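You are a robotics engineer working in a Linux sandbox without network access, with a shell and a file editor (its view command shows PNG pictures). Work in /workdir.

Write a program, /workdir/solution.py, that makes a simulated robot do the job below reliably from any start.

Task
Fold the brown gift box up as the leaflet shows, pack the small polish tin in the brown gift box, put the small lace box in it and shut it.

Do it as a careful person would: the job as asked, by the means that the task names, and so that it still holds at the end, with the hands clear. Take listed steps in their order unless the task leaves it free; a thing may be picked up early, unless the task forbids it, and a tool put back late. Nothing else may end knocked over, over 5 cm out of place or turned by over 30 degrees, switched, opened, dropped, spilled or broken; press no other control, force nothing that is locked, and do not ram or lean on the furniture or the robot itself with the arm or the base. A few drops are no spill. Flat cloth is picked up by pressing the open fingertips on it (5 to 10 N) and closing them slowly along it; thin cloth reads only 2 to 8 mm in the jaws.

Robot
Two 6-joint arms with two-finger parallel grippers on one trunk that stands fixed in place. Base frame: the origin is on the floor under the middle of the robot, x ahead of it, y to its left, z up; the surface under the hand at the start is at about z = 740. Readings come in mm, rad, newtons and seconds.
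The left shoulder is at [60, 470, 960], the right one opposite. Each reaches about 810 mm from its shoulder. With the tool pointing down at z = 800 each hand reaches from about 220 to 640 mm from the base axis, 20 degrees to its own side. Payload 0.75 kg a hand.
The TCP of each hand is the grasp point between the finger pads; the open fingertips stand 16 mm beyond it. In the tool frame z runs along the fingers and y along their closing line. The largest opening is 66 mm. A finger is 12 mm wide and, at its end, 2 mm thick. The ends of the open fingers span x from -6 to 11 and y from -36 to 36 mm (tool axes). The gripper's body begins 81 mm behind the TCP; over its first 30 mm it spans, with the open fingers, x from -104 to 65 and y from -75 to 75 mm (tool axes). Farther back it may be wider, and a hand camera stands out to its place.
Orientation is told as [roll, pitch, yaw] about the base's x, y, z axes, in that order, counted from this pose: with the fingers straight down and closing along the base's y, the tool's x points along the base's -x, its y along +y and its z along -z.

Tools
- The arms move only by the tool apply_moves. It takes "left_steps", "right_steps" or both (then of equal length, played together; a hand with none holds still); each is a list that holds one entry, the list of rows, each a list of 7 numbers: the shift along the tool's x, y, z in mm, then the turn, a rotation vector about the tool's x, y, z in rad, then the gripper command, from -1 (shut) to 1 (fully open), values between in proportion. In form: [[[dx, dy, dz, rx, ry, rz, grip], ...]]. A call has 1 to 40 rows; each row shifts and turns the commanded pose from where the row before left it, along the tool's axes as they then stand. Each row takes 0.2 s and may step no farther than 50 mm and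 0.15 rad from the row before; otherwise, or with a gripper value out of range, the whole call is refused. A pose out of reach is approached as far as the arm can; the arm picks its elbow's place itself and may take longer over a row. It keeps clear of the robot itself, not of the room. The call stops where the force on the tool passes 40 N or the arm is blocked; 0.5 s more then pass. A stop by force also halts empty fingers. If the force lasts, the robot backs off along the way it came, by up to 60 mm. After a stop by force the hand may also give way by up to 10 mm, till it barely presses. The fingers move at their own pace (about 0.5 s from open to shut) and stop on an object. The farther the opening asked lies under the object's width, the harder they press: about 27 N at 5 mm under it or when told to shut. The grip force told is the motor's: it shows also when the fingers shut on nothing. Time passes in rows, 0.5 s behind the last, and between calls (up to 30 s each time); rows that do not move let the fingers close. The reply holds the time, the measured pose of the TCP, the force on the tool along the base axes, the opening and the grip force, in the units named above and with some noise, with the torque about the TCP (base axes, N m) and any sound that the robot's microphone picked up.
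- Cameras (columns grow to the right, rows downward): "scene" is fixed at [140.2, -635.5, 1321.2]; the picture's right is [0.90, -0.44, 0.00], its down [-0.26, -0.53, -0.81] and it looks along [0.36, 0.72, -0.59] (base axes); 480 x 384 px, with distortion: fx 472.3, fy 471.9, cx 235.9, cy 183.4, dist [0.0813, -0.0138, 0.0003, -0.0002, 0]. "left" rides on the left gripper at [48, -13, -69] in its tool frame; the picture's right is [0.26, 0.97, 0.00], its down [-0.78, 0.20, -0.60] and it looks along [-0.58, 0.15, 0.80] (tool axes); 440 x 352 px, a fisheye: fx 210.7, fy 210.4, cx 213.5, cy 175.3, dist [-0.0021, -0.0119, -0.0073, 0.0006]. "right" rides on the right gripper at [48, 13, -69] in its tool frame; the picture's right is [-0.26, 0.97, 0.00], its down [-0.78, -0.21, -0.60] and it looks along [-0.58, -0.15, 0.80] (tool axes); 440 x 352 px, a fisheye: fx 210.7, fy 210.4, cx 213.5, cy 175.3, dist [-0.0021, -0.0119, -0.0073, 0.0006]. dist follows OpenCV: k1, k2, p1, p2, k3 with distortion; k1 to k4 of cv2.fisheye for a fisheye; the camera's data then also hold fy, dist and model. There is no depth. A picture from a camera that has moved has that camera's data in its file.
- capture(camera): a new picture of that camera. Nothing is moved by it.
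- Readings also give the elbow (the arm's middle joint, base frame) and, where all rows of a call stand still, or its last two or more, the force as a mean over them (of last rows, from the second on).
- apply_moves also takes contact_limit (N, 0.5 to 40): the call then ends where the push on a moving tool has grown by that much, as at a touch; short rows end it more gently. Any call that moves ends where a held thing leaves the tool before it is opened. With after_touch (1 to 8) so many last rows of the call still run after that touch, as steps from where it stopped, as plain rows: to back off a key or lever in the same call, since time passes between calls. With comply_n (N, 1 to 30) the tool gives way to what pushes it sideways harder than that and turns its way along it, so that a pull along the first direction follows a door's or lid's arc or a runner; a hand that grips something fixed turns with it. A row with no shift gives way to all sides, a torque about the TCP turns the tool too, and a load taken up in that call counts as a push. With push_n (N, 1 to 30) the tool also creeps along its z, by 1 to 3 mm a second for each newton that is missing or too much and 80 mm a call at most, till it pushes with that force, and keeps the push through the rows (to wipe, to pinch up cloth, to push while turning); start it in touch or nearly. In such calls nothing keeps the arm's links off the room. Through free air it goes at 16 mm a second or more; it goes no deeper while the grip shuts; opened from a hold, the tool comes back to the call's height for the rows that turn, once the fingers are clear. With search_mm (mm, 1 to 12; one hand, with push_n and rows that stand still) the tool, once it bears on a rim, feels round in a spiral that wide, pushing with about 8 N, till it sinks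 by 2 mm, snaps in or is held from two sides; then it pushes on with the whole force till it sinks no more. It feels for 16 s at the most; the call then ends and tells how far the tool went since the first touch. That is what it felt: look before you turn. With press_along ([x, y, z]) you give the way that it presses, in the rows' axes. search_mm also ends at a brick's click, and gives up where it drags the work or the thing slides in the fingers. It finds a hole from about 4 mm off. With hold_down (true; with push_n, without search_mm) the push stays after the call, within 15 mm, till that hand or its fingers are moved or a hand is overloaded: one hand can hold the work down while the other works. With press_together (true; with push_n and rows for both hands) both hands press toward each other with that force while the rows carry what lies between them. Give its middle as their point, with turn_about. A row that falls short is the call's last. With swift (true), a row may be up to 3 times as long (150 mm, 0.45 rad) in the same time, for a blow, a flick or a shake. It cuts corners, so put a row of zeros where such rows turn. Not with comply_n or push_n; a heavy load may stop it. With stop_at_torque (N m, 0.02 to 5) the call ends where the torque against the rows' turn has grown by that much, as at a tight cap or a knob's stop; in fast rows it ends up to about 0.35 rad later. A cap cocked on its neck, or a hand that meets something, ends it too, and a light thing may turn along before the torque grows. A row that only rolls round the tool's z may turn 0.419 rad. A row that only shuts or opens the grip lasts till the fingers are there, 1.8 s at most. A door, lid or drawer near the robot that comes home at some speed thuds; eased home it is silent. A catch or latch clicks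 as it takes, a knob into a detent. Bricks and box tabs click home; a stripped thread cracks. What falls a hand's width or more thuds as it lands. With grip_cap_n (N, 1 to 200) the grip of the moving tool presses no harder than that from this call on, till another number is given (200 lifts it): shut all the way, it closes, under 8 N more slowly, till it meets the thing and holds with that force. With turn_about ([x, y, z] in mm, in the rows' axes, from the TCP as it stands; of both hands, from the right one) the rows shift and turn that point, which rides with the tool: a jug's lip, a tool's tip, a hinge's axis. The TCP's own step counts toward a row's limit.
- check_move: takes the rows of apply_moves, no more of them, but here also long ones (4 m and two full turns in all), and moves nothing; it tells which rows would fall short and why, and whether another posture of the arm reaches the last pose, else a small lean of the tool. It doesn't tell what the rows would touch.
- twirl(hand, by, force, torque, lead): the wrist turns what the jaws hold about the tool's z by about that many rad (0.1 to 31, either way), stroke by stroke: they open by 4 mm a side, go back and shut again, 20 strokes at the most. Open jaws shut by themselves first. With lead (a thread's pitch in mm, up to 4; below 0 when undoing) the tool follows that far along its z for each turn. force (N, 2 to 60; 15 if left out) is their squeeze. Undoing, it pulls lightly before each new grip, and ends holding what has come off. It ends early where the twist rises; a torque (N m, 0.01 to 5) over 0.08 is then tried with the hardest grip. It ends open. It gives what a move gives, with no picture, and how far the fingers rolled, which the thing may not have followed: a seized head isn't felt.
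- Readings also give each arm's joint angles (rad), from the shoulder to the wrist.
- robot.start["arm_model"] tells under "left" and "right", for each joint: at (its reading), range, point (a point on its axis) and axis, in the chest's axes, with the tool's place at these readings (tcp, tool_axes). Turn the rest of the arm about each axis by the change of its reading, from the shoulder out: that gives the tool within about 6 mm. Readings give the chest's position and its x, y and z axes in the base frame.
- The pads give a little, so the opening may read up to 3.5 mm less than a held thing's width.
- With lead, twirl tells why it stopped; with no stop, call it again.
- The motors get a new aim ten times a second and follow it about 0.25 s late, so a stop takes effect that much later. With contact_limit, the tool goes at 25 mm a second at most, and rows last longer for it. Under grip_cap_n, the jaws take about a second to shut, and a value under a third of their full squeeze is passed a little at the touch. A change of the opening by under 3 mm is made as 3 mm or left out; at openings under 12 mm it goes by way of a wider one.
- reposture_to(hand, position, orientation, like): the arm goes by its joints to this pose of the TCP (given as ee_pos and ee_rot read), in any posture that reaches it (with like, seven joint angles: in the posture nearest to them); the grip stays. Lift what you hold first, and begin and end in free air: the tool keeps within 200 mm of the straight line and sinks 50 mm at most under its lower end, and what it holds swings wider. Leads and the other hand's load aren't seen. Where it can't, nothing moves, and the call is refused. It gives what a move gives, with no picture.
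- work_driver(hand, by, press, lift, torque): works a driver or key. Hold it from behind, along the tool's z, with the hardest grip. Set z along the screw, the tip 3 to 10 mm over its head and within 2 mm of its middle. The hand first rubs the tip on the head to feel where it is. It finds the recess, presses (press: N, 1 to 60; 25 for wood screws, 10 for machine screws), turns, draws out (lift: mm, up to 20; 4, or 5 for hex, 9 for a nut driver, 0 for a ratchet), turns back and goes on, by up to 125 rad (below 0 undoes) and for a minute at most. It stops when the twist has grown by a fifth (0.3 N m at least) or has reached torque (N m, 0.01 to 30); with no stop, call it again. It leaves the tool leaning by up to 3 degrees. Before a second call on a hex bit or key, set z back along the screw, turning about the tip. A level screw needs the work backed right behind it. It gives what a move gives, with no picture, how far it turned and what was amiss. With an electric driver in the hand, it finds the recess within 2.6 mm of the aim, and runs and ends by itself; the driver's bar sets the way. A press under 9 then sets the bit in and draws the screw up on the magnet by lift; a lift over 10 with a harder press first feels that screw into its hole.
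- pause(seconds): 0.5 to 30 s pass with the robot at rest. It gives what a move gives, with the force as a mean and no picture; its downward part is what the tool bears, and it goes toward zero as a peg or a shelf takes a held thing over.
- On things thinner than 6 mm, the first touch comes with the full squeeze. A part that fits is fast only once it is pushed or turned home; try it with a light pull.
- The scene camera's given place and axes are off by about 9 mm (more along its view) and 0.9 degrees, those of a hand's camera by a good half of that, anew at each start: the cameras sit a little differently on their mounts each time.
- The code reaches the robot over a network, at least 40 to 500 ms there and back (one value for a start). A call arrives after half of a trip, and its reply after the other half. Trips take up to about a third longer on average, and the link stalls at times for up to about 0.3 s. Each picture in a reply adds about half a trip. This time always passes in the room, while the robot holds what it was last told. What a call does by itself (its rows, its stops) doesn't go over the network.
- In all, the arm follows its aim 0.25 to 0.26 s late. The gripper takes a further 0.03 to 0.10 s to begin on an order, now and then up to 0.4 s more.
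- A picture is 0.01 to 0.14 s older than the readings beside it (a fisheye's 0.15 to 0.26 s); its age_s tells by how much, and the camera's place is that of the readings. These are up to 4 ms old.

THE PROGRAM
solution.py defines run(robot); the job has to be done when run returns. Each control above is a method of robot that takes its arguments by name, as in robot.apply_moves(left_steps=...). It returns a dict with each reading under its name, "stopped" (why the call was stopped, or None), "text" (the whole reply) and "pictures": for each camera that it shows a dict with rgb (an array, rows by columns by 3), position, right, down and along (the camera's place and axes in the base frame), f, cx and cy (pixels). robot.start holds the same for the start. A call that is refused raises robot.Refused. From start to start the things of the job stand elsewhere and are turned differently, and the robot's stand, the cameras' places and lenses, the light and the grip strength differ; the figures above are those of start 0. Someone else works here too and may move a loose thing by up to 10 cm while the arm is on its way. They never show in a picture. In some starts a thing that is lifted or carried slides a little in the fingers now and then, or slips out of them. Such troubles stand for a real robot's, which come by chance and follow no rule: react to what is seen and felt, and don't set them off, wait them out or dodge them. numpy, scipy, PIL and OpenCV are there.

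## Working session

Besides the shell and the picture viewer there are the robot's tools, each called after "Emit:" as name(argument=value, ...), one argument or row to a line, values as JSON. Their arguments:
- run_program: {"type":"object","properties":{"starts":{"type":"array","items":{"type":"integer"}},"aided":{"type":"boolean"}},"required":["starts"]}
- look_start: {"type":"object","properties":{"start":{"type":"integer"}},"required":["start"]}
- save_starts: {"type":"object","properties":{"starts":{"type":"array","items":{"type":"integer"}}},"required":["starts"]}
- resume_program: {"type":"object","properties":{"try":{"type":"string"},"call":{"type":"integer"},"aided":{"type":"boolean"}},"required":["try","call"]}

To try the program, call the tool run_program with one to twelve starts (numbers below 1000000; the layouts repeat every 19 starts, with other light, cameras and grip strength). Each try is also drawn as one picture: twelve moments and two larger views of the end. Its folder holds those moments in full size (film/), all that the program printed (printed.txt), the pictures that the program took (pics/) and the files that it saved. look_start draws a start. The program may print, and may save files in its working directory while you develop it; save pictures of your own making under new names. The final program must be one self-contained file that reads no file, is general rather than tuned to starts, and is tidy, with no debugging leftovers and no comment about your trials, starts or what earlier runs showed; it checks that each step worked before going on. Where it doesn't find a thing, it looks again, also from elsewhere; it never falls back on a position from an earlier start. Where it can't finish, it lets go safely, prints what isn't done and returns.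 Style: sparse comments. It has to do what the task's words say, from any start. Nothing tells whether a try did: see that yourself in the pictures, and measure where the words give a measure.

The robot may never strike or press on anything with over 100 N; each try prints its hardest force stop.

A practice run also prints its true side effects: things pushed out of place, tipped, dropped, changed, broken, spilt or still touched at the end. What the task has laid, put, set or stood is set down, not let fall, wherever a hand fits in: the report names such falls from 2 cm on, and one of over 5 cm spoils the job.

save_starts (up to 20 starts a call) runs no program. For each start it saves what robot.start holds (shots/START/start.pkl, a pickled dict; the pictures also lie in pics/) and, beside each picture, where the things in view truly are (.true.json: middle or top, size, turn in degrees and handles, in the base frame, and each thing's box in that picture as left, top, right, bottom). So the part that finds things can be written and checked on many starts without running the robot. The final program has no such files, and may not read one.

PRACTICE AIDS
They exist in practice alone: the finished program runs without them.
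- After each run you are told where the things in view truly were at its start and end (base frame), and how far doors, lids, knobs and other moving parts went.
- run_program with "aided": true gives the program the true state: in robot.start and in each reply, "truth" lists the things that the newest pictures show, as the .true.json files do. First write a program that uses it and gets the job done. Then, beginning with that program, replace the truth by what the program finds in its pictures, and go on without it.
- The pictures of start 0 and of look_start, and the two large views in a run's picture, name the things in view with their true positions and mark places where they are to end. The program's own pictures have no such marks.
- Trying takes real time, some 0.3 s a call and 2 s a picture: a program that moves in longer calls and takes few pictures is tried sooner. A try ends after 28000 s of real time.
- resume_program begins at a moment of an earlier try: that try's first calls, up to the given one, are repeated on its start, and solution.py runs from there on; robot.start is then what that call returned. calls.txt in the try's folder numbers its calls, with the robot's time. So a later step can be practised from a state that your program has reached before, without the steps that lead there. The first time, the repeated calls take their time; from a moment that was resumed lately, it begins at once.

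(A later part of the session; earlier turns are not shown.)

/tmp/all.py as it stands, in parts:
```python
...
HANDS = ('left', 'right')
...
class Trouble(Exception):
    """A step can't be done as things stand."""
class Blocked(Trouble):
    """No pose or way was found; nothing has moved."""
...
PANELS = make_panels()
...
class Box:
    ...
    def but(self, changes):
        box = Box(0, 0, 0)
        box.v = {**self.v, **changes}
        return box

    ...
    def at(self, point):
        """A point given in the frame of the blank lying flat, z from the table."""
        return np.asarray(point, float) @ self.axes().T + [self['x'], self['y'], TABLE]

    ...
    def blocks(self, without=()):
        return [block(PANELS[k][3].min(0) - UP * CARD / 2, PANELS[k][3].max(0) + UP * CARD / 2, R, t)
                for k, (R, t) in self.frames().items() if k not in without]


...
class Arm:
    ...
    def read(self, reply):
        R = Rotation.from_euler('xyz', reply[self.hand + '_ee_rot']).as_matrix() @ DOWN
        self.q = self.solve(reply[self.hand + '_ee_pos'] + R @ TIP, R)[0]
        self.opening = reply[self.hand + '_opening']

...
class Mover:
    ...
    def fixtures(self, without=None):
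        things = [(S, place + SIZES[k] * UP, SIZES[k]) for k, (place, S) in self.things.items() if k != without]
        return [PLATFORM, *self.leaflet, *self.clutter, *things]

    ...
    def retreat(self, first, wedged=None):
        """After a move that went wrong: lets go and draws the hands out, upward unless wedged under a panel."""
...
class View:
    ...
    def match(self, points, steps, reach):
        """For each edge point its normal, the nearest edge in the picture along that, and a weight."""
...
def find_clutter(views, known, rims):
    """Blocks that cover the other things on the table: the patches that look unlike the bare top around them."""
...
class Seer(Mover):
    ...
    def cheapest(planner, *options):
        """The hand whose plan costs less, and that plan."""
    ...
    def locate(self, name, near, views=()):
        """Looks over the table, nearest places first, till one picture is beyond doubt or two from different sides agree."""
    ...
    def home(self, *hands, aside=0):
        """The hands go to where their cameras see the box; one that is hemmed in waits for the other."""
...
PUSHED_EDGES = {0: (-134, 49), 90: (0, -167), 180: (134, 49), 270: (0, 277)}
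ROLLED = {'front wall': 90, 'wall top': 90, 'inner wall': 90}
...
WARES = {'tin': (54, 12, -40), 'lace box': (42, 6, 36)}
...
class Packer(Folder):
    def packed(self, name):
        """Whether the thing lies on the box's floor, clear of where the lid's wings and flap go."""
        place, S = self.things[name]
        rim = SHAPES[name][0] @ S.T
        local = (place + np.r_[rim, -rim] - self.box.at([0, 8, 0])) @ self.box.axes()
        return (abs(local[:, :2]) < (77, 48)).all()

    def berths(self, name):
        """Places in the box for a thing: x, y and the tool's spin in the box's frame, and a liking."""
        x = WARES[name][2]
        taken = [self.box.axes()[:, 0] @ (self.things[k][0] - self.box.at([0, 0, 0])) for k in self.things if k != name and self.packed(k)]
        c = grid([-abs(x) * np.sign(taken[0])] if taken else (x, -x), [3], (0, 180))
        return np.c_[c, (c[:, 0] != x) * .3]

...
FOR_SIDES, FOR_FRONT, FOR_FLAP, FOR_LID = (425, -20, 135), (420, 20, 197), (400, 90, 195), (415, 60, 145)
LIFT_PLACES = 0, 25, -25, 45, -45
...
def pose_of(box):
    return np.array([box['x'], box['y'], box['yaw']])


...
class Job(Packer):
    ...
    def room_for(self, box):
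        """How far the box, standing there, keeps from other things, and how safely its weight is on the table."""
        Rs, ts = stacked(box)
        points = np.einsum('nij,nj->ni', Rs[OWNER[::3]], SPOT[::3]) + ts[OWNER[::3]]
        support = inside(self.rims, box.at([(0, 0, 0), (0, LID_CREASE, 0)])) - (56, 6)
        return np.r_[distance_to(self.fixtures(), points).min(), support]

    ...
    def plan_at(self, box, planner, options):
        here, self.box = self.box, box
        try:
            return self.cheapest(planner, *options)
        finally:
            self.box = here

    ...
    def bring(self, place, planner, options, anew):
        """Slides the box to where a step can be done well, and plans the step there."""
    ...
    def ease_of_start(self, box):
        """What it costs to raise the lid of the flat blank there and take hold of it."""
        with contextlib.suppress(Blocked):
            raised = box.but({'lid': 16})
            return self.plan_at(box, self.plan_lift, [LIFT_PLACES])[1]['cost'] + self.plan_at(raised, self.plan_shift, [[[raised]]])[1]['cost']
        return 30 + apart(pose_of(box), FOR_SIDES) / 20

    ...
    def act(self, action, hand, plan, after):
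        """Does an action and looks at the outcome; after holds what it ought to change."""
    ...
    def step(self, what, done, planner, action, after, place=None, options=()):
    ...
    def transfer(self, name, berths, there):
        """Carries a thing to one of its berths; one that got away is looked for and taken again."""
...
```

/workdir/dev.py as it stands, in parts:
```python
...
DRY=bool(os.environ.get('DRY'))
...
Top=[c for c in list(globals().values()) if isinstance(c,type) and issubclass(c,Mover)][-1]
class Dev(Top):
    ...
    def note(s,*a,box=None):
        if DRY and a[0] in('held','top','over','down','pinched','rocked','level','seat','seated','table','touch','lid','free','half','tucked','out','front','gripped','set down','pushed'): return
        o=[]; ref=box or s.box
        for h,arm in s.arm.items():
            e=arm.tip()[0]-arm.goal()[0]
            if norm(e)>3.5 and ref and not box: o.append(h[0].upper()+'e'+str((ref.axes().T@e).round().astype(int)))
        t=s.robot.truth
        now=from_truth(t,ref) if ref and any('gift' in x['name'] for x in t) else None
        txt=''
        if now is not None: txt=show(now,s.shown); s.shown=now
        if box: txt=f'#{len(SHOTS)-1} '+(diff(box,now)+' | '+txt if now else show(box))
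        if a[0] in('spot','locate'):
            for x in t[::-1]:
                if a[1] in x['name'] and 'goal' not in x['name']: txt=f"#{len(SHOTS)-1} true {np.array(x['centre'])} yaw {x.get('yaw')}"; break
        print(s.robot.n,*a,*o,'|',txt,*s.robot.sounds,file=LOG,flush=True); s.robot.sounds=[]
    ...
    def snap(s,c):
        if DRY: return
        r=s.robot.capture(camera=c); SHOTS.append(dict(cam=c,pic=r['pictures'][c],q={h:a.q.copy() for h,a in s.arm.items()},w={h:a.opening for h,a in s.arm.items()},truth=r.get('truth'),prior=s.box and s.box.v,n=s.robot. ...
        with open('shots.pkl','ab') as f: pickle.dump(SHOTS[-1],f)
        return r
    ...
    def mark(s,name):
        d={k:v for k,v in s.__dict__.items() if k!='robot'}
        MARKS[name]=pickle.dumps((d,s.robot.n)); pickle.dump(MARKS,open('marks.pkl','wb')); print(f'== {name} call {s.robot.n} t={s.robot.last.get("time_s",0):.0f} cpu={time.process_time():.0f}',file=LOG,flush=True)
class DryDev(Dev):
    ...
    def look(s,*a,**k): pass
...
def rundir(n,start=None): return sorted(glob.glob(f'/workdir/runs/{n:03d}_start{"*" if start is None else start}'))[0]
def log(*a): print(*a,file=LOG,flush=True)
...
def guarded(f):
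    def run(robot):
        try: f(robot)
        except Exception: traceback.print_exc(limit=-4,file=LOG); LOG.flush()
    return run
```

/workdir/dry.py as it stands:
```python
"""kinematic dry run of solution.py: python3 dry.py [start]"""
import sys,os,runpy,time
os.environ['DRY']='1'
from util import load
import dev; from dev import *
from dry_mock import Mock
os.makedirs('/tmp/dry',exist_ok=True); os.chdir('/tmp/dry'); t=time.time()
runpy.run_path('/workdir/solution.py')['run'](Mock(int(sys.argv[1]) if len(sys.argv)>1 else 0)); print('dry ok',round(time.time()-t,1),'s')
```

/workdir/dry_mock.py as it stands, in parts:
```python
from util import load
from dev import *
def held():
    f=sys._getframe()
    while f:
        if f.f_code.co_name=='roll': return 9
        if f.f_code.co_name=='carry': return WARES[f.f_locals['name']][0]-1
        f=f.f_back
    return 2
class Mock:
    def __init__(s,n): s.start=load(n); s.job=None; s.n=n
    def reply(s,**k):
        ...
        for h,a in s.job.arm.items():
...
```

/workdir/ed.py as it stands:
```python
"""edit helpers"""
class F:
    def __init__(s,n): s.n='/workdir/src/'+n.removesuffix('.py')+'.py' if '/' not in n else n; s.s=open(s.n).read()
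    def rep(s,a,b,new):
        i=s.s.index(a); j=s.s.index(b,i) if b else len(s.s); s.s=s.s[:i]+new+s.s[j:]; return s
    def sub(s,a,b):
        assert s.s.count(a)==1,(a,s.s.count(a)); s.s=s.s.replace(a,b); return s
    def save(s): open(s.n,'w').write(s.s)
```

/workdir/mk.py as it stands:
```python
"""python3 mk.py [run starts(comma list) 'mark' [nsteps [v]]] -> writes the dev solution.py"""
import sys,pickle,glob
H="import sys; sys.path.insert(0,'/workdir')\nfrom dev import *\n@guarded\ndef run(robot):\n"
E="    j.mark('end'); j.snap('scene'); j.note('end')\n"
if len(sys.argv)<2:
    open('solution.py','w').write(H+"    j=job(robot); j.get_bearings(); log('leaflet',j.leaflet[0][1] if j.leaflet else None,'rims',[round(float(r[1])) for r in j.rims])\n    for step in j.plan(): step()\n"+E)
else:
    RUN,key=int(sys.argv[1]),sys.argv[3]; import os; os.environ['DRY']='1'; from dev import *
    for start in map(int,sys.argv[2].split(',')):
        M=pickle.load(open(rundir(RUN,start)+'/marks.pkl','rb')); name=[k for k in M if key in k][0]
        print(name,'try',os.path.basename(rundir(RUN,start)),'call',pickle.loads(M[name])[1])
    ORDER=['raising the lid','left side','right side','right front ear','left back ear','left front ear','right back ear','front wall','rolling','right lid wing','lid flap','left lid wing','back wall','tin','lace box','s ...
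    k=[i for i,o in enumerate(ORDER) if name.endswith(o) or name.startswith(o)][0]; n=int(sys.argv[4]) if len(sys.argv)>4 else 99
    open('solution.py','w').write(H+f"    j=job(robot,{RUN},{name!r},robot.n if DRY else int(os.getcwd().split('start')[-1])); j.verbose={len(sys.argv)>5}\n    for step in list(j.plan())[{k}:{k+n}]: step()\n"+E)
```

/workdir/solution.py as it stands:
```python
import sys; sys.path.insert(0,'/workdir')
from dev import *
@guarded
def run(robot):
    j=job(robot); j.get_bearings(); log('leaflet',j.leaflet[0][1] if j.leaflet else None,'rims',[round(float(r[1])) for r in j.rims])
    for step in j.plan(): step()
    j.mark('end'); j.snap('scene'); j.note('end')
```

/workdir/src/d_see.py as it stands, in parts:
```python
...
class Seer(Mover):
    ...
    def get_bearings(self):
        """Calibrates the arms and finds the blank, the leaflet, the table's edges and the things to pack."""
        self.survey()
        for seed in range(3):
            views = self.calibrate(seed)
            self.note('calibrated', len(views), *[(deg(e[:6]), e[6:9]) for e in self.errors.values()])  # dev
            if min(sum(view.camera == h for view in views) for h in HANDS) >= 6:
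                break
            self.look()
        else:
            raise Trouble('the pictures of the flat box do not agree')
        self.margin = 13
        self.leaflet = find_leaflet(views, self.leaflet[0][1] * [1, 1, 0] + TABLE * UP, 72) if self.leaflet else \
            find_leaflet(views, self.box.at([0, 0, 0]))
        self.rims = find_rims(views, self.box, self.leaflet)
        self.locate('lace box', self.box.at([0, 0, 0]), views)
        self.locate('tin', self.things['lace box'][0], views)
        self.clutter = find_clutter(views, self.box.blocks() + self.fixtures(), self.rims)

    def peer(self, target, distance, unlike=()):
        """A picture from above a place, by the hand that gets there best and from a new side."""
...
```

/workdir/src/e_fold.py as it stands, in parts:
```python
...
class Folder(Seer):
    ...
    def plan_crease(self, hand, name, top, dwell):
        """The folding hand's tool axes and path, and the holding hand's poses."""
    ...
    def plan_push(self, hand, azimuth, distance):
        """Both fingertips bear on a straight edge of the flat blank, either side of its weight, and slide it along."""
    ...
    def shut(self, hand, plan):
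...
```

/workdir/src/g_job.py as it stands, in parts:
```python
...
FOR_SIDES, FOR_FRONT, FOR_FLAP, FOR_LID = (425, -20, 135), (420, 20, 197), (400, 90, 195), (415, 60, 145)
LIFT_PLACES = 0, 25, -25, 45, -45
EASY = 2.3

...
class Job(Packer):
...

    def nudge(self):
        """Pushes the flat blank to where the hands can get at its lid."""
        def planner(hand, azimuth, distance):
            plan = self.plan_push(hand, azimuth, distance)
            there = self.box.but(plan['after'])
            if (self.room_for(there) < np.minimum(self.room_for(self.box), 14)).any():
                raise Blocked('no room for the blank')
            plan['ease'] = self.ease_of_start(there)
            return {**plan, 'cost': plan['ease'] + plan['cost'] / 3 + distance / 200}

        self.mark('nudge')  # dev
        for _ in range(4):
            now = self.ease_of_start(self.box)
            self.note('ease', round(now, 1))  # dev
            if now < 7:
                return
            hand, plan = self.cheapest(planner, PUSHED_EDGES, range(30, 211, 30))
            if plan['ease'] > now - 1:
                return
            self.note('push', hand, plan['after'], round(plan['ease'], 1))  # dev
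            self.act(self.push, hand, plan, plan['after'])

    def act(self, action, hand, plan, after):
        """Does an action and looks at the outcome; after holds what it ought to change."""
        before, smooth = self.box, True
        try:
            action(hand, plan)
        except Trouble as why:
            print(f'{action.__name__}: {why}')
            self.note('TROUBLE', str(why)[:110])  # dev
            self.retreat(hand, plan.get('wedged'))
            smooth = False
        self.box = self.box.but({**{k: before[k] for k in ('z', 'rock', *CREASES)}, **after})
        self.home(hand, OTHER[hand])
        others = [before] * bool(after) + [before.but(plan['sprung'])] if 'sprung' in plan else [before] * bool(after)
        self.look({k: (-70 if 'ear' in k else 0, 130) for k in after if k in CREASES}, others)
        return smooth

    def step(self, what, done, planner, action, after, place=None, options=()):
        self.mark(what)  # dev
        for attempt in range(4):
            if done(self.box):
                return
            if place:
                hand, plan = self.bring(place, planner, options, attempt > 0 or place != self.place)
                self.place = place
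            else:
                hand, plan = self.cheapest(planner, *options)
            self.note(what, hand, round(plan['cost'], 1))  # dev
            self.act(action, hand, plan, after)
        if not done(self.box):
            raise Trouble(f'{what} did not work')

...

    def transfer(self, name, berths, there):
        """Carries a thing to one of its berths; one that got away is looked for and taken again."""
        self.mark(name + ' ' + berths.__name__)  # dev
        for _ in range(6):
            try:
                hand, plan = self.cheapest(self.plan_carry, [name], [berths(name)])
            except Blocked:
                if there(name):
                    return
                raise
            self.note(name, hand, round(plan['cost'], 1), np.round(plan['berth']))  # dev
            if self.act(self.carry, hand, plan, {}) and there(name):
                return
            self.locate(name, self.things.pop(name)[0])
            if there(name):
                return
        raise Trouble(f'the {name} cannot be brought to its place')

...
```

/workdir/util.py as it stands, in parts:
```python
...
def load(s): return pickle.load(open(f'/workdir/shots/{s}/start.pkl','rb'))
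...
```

```bash
cd /workdir && python3 - <<'E'
from ed import F
f=F('g_job')
f.rep("    def nudge(","    def act(",'''    def plan_nudge(self, hand, azimuth, distance, more):
        """A push, priced by how good a start it leads to, with so many more pushes after it."""
        plan = self.plan_push(hand, azimuth, distance)
        there = self.box.but(plan['after'])
        if (self.room_for(there) < np.minimum(self.room_for(self.box), 14) - 2).any():
            raise Blocked('no room for the blank')
        ease = self.ease_of_start(there)
        if more and ease > 5:
            with contextlib.suppress(Blocked):
                ease = min(ease, self.plan_at(there, self.plan_nudge, [PUSHED_EDGES, PUSH_LENGTHS, [more - 1]])[1]['cost'])
        return {**plan, 'cost': ease + .5 + plan['cost'] / 3 + distance / 200}

    def nudge(self):
        """Pushes the flat blank to where the hands can get at its lid."""
        self.mark('nudge')  # dev
        for _ in range(4):
            ease = self.ease_of_start(self.box)
            self.note('ease', round(ease, 1))  # dev
            if ease < 6:
                return
            with contextlib.suppress(Blocked):
                hand, plan = self.cheapest(self.plan_nudge, PUSHED_EDGES, PUSH_LENGTHS, [1])
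                if plan['cost'] < ease:
                    self.note('push', hand, np.round(list(plan['after'].values())), round(plan['cost'], 1))  # dev
                    self.act(self.push, hand, plan, plan['after'])
                    continue
            return

''')
f.sub("LIFT_PLACES = 0, 25, -25, 45, -45\n","LIFT_PLACES, PUSH_LENGTHS = (0, 25, -25, 45, -45), (25, 50, 75, 100, 130, 160, 200)\n")
f.rep("    def step(","    def transfer(",'''    def step(self, done, planner, action, after, place=None, options=(), attempts=4):
        """Plans and acts till the pictures show that it is done."""
        for attempt in range(attempts):
            if done(self.box):
                return
            if place:
                hand, plan = self.bring(place, planner, options, attempt > 0 or place != self.place)
                self.place = place
            else:
                hand, plan = self.cheapest(planner, *options)
            self.note('do', action.__name__, hand, round(plan['cost'], 1))  # dev
            self.act(action, hand, plan, after)
        if not done(self.box):
            raise Trouble('it did not take')

    def start_lid(self):
        if self.box['lid'] < 12:
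            self.nudge()
        self.step(lambda box: box['lid'] > 12, self.plan_lift, self.lift_lid, {'lid': 16}, None, [LIFT_PLACES])

    def fold(self, name, place, top, dwell, least, after):
        self.step(lambda box: box[name] > least, lambda hand: self.plan_crease(hand, name, top, dwell), self.crease, after, place)

    def side(self, which):
        self.fold(which + ' side', FOR_SIDES, 165, 28, 84, {which + ' side': 91, which + ' front ear': -25, which + ' back ear': -25})

    def ear(self, name, place):
        side = PANELS[name][0]
        self.step(lambda box: box[name] > 78, self.plan_ear, self.fold_ear, {name: 90, side: self.box[side]}, place, [[name]])

    def front(self):
        self.fold('front wall', FOR_FRONT, 92, 2, 33, {'front wall': 44, 'wall top': 8, 'inner wall': 3})

    def double_wall(self):
        self.step(lambda box: box['front wall'] > 80 and box['wall top'] + box['inner wall'] > 165,
                  self.plan_roll, self.roll, ROLLED, FOR_FRONT, [(40, -40)])

    def wing(self, which, place):
        self.fold(which + ' lid wing', place, 160, 14, 80, {which + ' lid wing': 98})

    def flap(self):
        self.fold('lid flap', FOR_FLAP, 130, 0, 45, {'lid flap': 56})

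    def back(self):
        self.step(lambda box: box['back wall'] > 27, self.plan_back, self.raise_back, {'back wall': 37, 'lid': 12}, FOR_LID, [(1, -1)])

    def pack(self, name):
        def plan_both(_):
            return dict(cost=max(self.cheapest(self.plan_carry, [k], [self.berths(k)])[1]['cost'] for k in WARES))

        if name not in self.things:
            self.locate(name, self.box.at([0, 0, 0]))
        if not any(map(self.packed, self.things)):
            with contextlib.suppress(Blocked):
                self.bring(pose_of(self.box), plan_both, (), False)
        if not self.packed(name):
            self.transfer(name, self.berths, self.packed)

    def close(self):
        def slope(box):
            return box['back wall'] + box['lid']

        self.things.clear()
        after = {'back wall': 88, 'lid': 92, 'lid flap': 86}
        for _ in range(2):
            self.step(lambda box: slope(box) > 150, self.plan_shut, self.shut, after, FOR_LID)
            self.step(lambda box: not 150 < slope(box) < 176, self.plan_latch, self.latch, after)
            if slope(self.box) > 150:
                return
        raise Trouble('the lid does not stay shut')

''')
f.sub("        self.mark('nudge')  # dev\n","").sub("        self.mark(name + ' ' + berths.__name__)  # dev\n","")
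f.sub("            self.locate(name, self.things.pop(name)[0])\n","            self.locate(name, self.things[name][0])\n")
f.sub("""        if name not in self.things:
            self.locate(name, self.box.at([0, 0, 0]))
""","")
f.rep("\n\ndef run(",None,'''
    def steps(self):
        return [('finding the things', self.get_bearings),
                ('making room', self.clear_space),
                ('raising the lid', self.start_lid),
                ('folding up the left side', self.side, 'left'),
                ('folding up the right side', self.side, 'right'),
                ('making more room', self.clear_space),
                ('folding in the right front ear', self.ear, 'right front ear', FOR_SIDES),
                ('folding in the left back ear', self.ear, 'left back ear', FOR_SIDES),
                ('folding in the left front ear', self.ear, 'left front ear', FOR_FRONT),
                ('folding in the right back ear', self.ear, 'right back ear', FOR_FRONT),
                ('folding up the front wall', self.front),
                ('rolling the inner wall over', self.double_wall),
                ('folding the right lid wing', self.wing, 'right', FOR_FLAP),
                ('folding the lid flap', self.flap),
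                ('folding the left lid wing', self.wing, 'left', FOR_LID),
                ('raising the back wall', self.back),
                ('packing the tin', self.pack, 'tin'),
                ('packing the lace box', self.pack, 'lace box'),
                ('shutting the box', self.close)]

    def insist(self, what, step, *details):
        """A step that fails is begun once more, after the hands have drawn back and looked again."""
        self.mark(what)  # dev
        try:
            step(*details)
        except (Trouble, self.robot.Refused) as why:
            print(f'{what}: {why}; once more')
            self.note('INSIST', str(why)[:110])  # dev
            self.retreat('left')
            if step != self.get_bearings:
                self.home(*HANDS)
                self.look()
            step(*details)


def run(robot):
    job = Job(robot)
    steps = job.steps()
    try:
        while steps:
            job.insist(*steps[0])
            del steps[0]
        print('The box is folded, packed and shut.')
    except Exception as why:
        print(f'Stopped: {why}. Not done:', ', '.join(step[0] for step in steps))
        with contextlib.suppress(Exception):
            job.retreat('left')
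''')
f.save()
f=F('d_see')
f.sub("        self.note('calibrated'","        self.note('calibrated'") if False else None
f.sub("        self.clutter = find_clutter(views, self.box.blocks() + self.fixtures(), self.rims)\n","        self.clutter = find_clutter(views, self.box.blocks() + self.fixtures(), self.rims)\n        self.note('scene', self.leaflet and self.leaflet[0][1], [round(float(r[1])) for r in self.rims], len(self.clutter))  # dev\n")
f.save()
open('mk.py','w').write('''"""python3 mk.py [run starts(comma list) 'mark' [nsteps [v]]] -> writes the dev solution.py"""
import sys,pickle,glob
H="import sys; sys.path.insert(0,'/workdir')\\nfrom dev import *\\n@guarded\\ndef run(robot):\\n"
E="    j.mark('end'); j.snap('scene'); j.note('end')\\n"
if len(sys.argv)<2:
    open('solution.py','w').write(H+"    j=job(robot)\\n    for step in j.steps(): j.insist(*step)\\n"+E)
else:
    RUN,key=int(sys.argv[1]),sys.argv[3]; import os; os.environ['DRY']='1'; from dev import *
    for start in map(int,sys.argv[2].split(',')):
        M=pickle.load(open(rundir(RUN,start)+'/marks.pkl','rb')); name=[k for k in M if key in k][0]
        print(name,'try',os.path.basename(rundir(RUN,start)),'call',pickle.loads(M[name])[1])
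    k=[s[0] for s in Top.steps(Top.__new__(Top))].index(name); n=int(sys.argv[4]) if len(sys.argv)>4 else 99
    open('solution.py','w').write(H+f"    j=job(robot,{RUN},{name!r},robot.n if DRY else int(os.getcwd().split('start')[-1])); j.verbose={len(sys.argv)>5}\\n    for step in j.steps()[{k}:{k+n}]: j.insist(*step)\\n"+E)
''')
f=F('/workdir/dev.py')
f.sub("        o=[]; ref=box or s.box\n","        if a[0]=='search' and a[1]==0: return\n        o=[]; ref=box or s.box\n")
f.save()
E
cat summ.py; python3 mk.py
export OMP_NUM_THREADS=1; (time python3 dry.py 16 | cut -c1-150) > /tmp/d16.txt 2>&1 & for n in 1 6 13; do python3 dry.py $n | cut -c1-150 | grep -v "^==" | tr -d '|' | paste -sd';'; echo; done; wait;  grep -v "^==" /tmp/d16.txt | tr -d '|' | paste -sd';'
```

```text
import sys,glob,re
for d in sorted(glob.glob(f'runs/{int(sys.argv[1]):03d}_*'),key=lambda d:int(d.split('start')[1])):
    L=open(d+'/log.txt').read().split('\n'); out=[]; cur=''; n={}
    for l in L:
        if l.startswith('=='): cur=re.sub('folding the |raising the ','',l[3:l.index(' call')])
        if re.match(r'\d+ (folding|raising|rolling|shutting|pressing|tin|lace)',l): n[cur]=n.get(cur,0)+1
        if 'TROUBLE' in l: out.append(cur+': '+l.split('TROUBLE ')[1][:48])
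    err=[l for l in L if re.match(r'\w+(\.\w+)?(Error|Trouble|Blocked|Refused)?: ',l)]
    print(d.split('_')[1],'RETRY',{k:v for k,v in n.items() if v>1},'shifts',sum(' shift ' in l for l in L),[f'{o} x{out.count(o)}' for o in dict.fromkeys(out)],err[-1:] or 'end')
4 ease 2.2  ;4 do lift_lid right 1.0  ;16 search 1 [435. -20. 135.] 3.3  ;16 shift right [435. -20. 135.] 3.7  ;24 do crease right 2.0  ;47 do crease left 1.7  ;69 do fold_ear left 1.1  ;82 do fold_ear right 1.1  ;95 search 1 [420.  20. 197.] 3.0  ;95 shift left [420.  20. 197.] 0.1  ;102 do fold_ear left 1.1  ;115 do fold_ear right 1.0  ;128 do crease left 1.3  ;147 do roll left 3.0  ;169 search 1 [400.  90. 195.] 2.7  ;169 shift left [400.  90. 195.] 0.0  ;176 do crease right 2.4  ;194 do crease right 2.1  ;210 search 2 [405.  60. 151.] 3.4  ;210 shift left [405.  60. 151.] 0.0  ;217 do crease right 2.3  ;235 do raise_back left 3.2  ;254 tin left 1.6 [ 40.   3. 180.   0.]  ;266 lace box left 2.6 [-36.   3. 180.   0.]  ;278 do shut right 1.9  ;299 end  ;dry ok 26.2 s

4 ease 3.5  ;4 do lift_lid right 1.9  ;16 search 1 [435. -20. 135.] 2.8  ;16 shift right [435. -20. 135.] 2.3  ;23 do crease right 2.0  ;46 do crease left 1.7  ;68 do fold_ear left 1.1  ;81 do fold_ear right 1.1  ;94 search 1 [420.  20. 197.] 3.0  ;94 shift left [420.  20. 197.] 0.1  ;101 do fold_ear left 1.1  ;114 do fold_ear right 1.0  ;127 do crease left 1.2  ;146 do roll left 3.0  ;168 search 1 [400.  90. 195.] 2.7  ;168 shift left [400.  90. 195.] 0.0  ;175 do crease right 2.4  ;193 do crease right 2.1  ;209 search 2 [405.  60. 151.] 3.4  ;209 shift left [405.  60. 151.] 0.0  ;216 do crease right 2.3  ;234 do raise_back left 3.2  ;253 tin left 1.6 [ 40.   3. 180.   0.]  ;265 lace box left 2.2 [-36.   3.   0.   0.]  ;277 do shut right 1.9  ;298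 end  ;dry ok 26.4 s

4 ease 2.2  ;4 do lift_lid right 1.0  ;16 search 1 [435. -20. 135.] 3.2  ;16 shift right [435. -20. 135.] 2.3  ;24 do crease right 2.0  ;46 do crease left 1.7  ;68 do fold_ear left 1.1  ;81 do fold_ear right 1.1  ;94 search 1 [420.  20. 197.] 3.0  ;94 shift left [420.  20. 197.] 0.1  ;101 do fold_ear left 1.1  ;114 do fold_ear right 1.0  ;127 do crease left 1.2  ;146 do roll left 3.0  ;168 search 1 [400.  90. 195.] 2.7  ;168 shift left [400.  90. 195.] 0.0  ;175 do crease right 2.4  ;193 do crease right 2.1  ;209 search 1 [415.  60. 145.] 2.8  ;209 shift left [415.  60. 145.] 0.0  ;216 do crease right 1.4  ;235 do raise_back left 1.1  ;254 tin left 1.6 [ 40.   3. 180.   0.]  ;266 lace box left 2.6 [-36.   3.   0.   0.]  ;278 do shut right 2.4  ;299 end  ;dry ok 26.3 s

4 tin right 3.8 [-200.  240.   90.   -8.]  ;18 lace box right 12.6 [-370.  200.  330.   40.]  ;33 ease 39.8  ;33 push right [ 488. -186.] 10.4  ;41 ease 8.3  ;41 push right [ 447. -123.] 7.1  ;49 ease 9.4  ;49 push right [556. -52.] 5.5  ;57 ease 3.1  ;57 do lift_lid right 1.6  ;69 search 1 [436. -31. 135.] 3.3  ;69 shift right [436. -31. 135.] 2.2  ;76 do crease right 1.9  ;99 do crease left 1.6  ;121 do fold_ear left 1.2  ;134 do fold_ear right 1.1  ;147 search 32 [446. -21. 215.] 5.3  ;147 shift right [446. -21. 215.] 0.4  ;154 do fold_ear left 2.2  ;167 search 4 [441. -26. 195.] 4.2  ;167 shift right [441. -26. 195.] 0.0  ;174 do fold_ear right 0.9  ;187 do crease left 1.3  ;206 search 223 [427. -39. 229.] 8.1  ;206 shift right [427. -39. 229.] 0.0  ;213 search 1 None 3.0  ;213 do roll left 4.5  ;235 search 67 [498.  32. 171.] 7.6  ;235 shift right [498.  32. 171.] 0.6  ;242 do crease left 2.6  ;260 search 93 [499.  32. 142.] 7.6  ;260 shift left [499.  32. 142.] 0.1  ;267 do crease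 right 2.2  ;283 do crease right 2.2  ;301 do raise_back left 2.8  ;320 search 238 [452. -34. 125.] 5.7  ;320 shift left [452. -34. 125.] 0.1  ;327 tin right 2.3 [-40.   3. 180.   0.]  ;340 lace box right 4.6 [ 36.   3. 180.  -8.]  ;353 search 7 [453. -13. 151.] 5.4  ;353 shift left [453. -13. 151.] 0.1  ;360 do shut right 2.2  ;381 end  ;dry ok 514.7 s;;real	8m35.060s;user	8m31.374s;sys	0m2.698s
```

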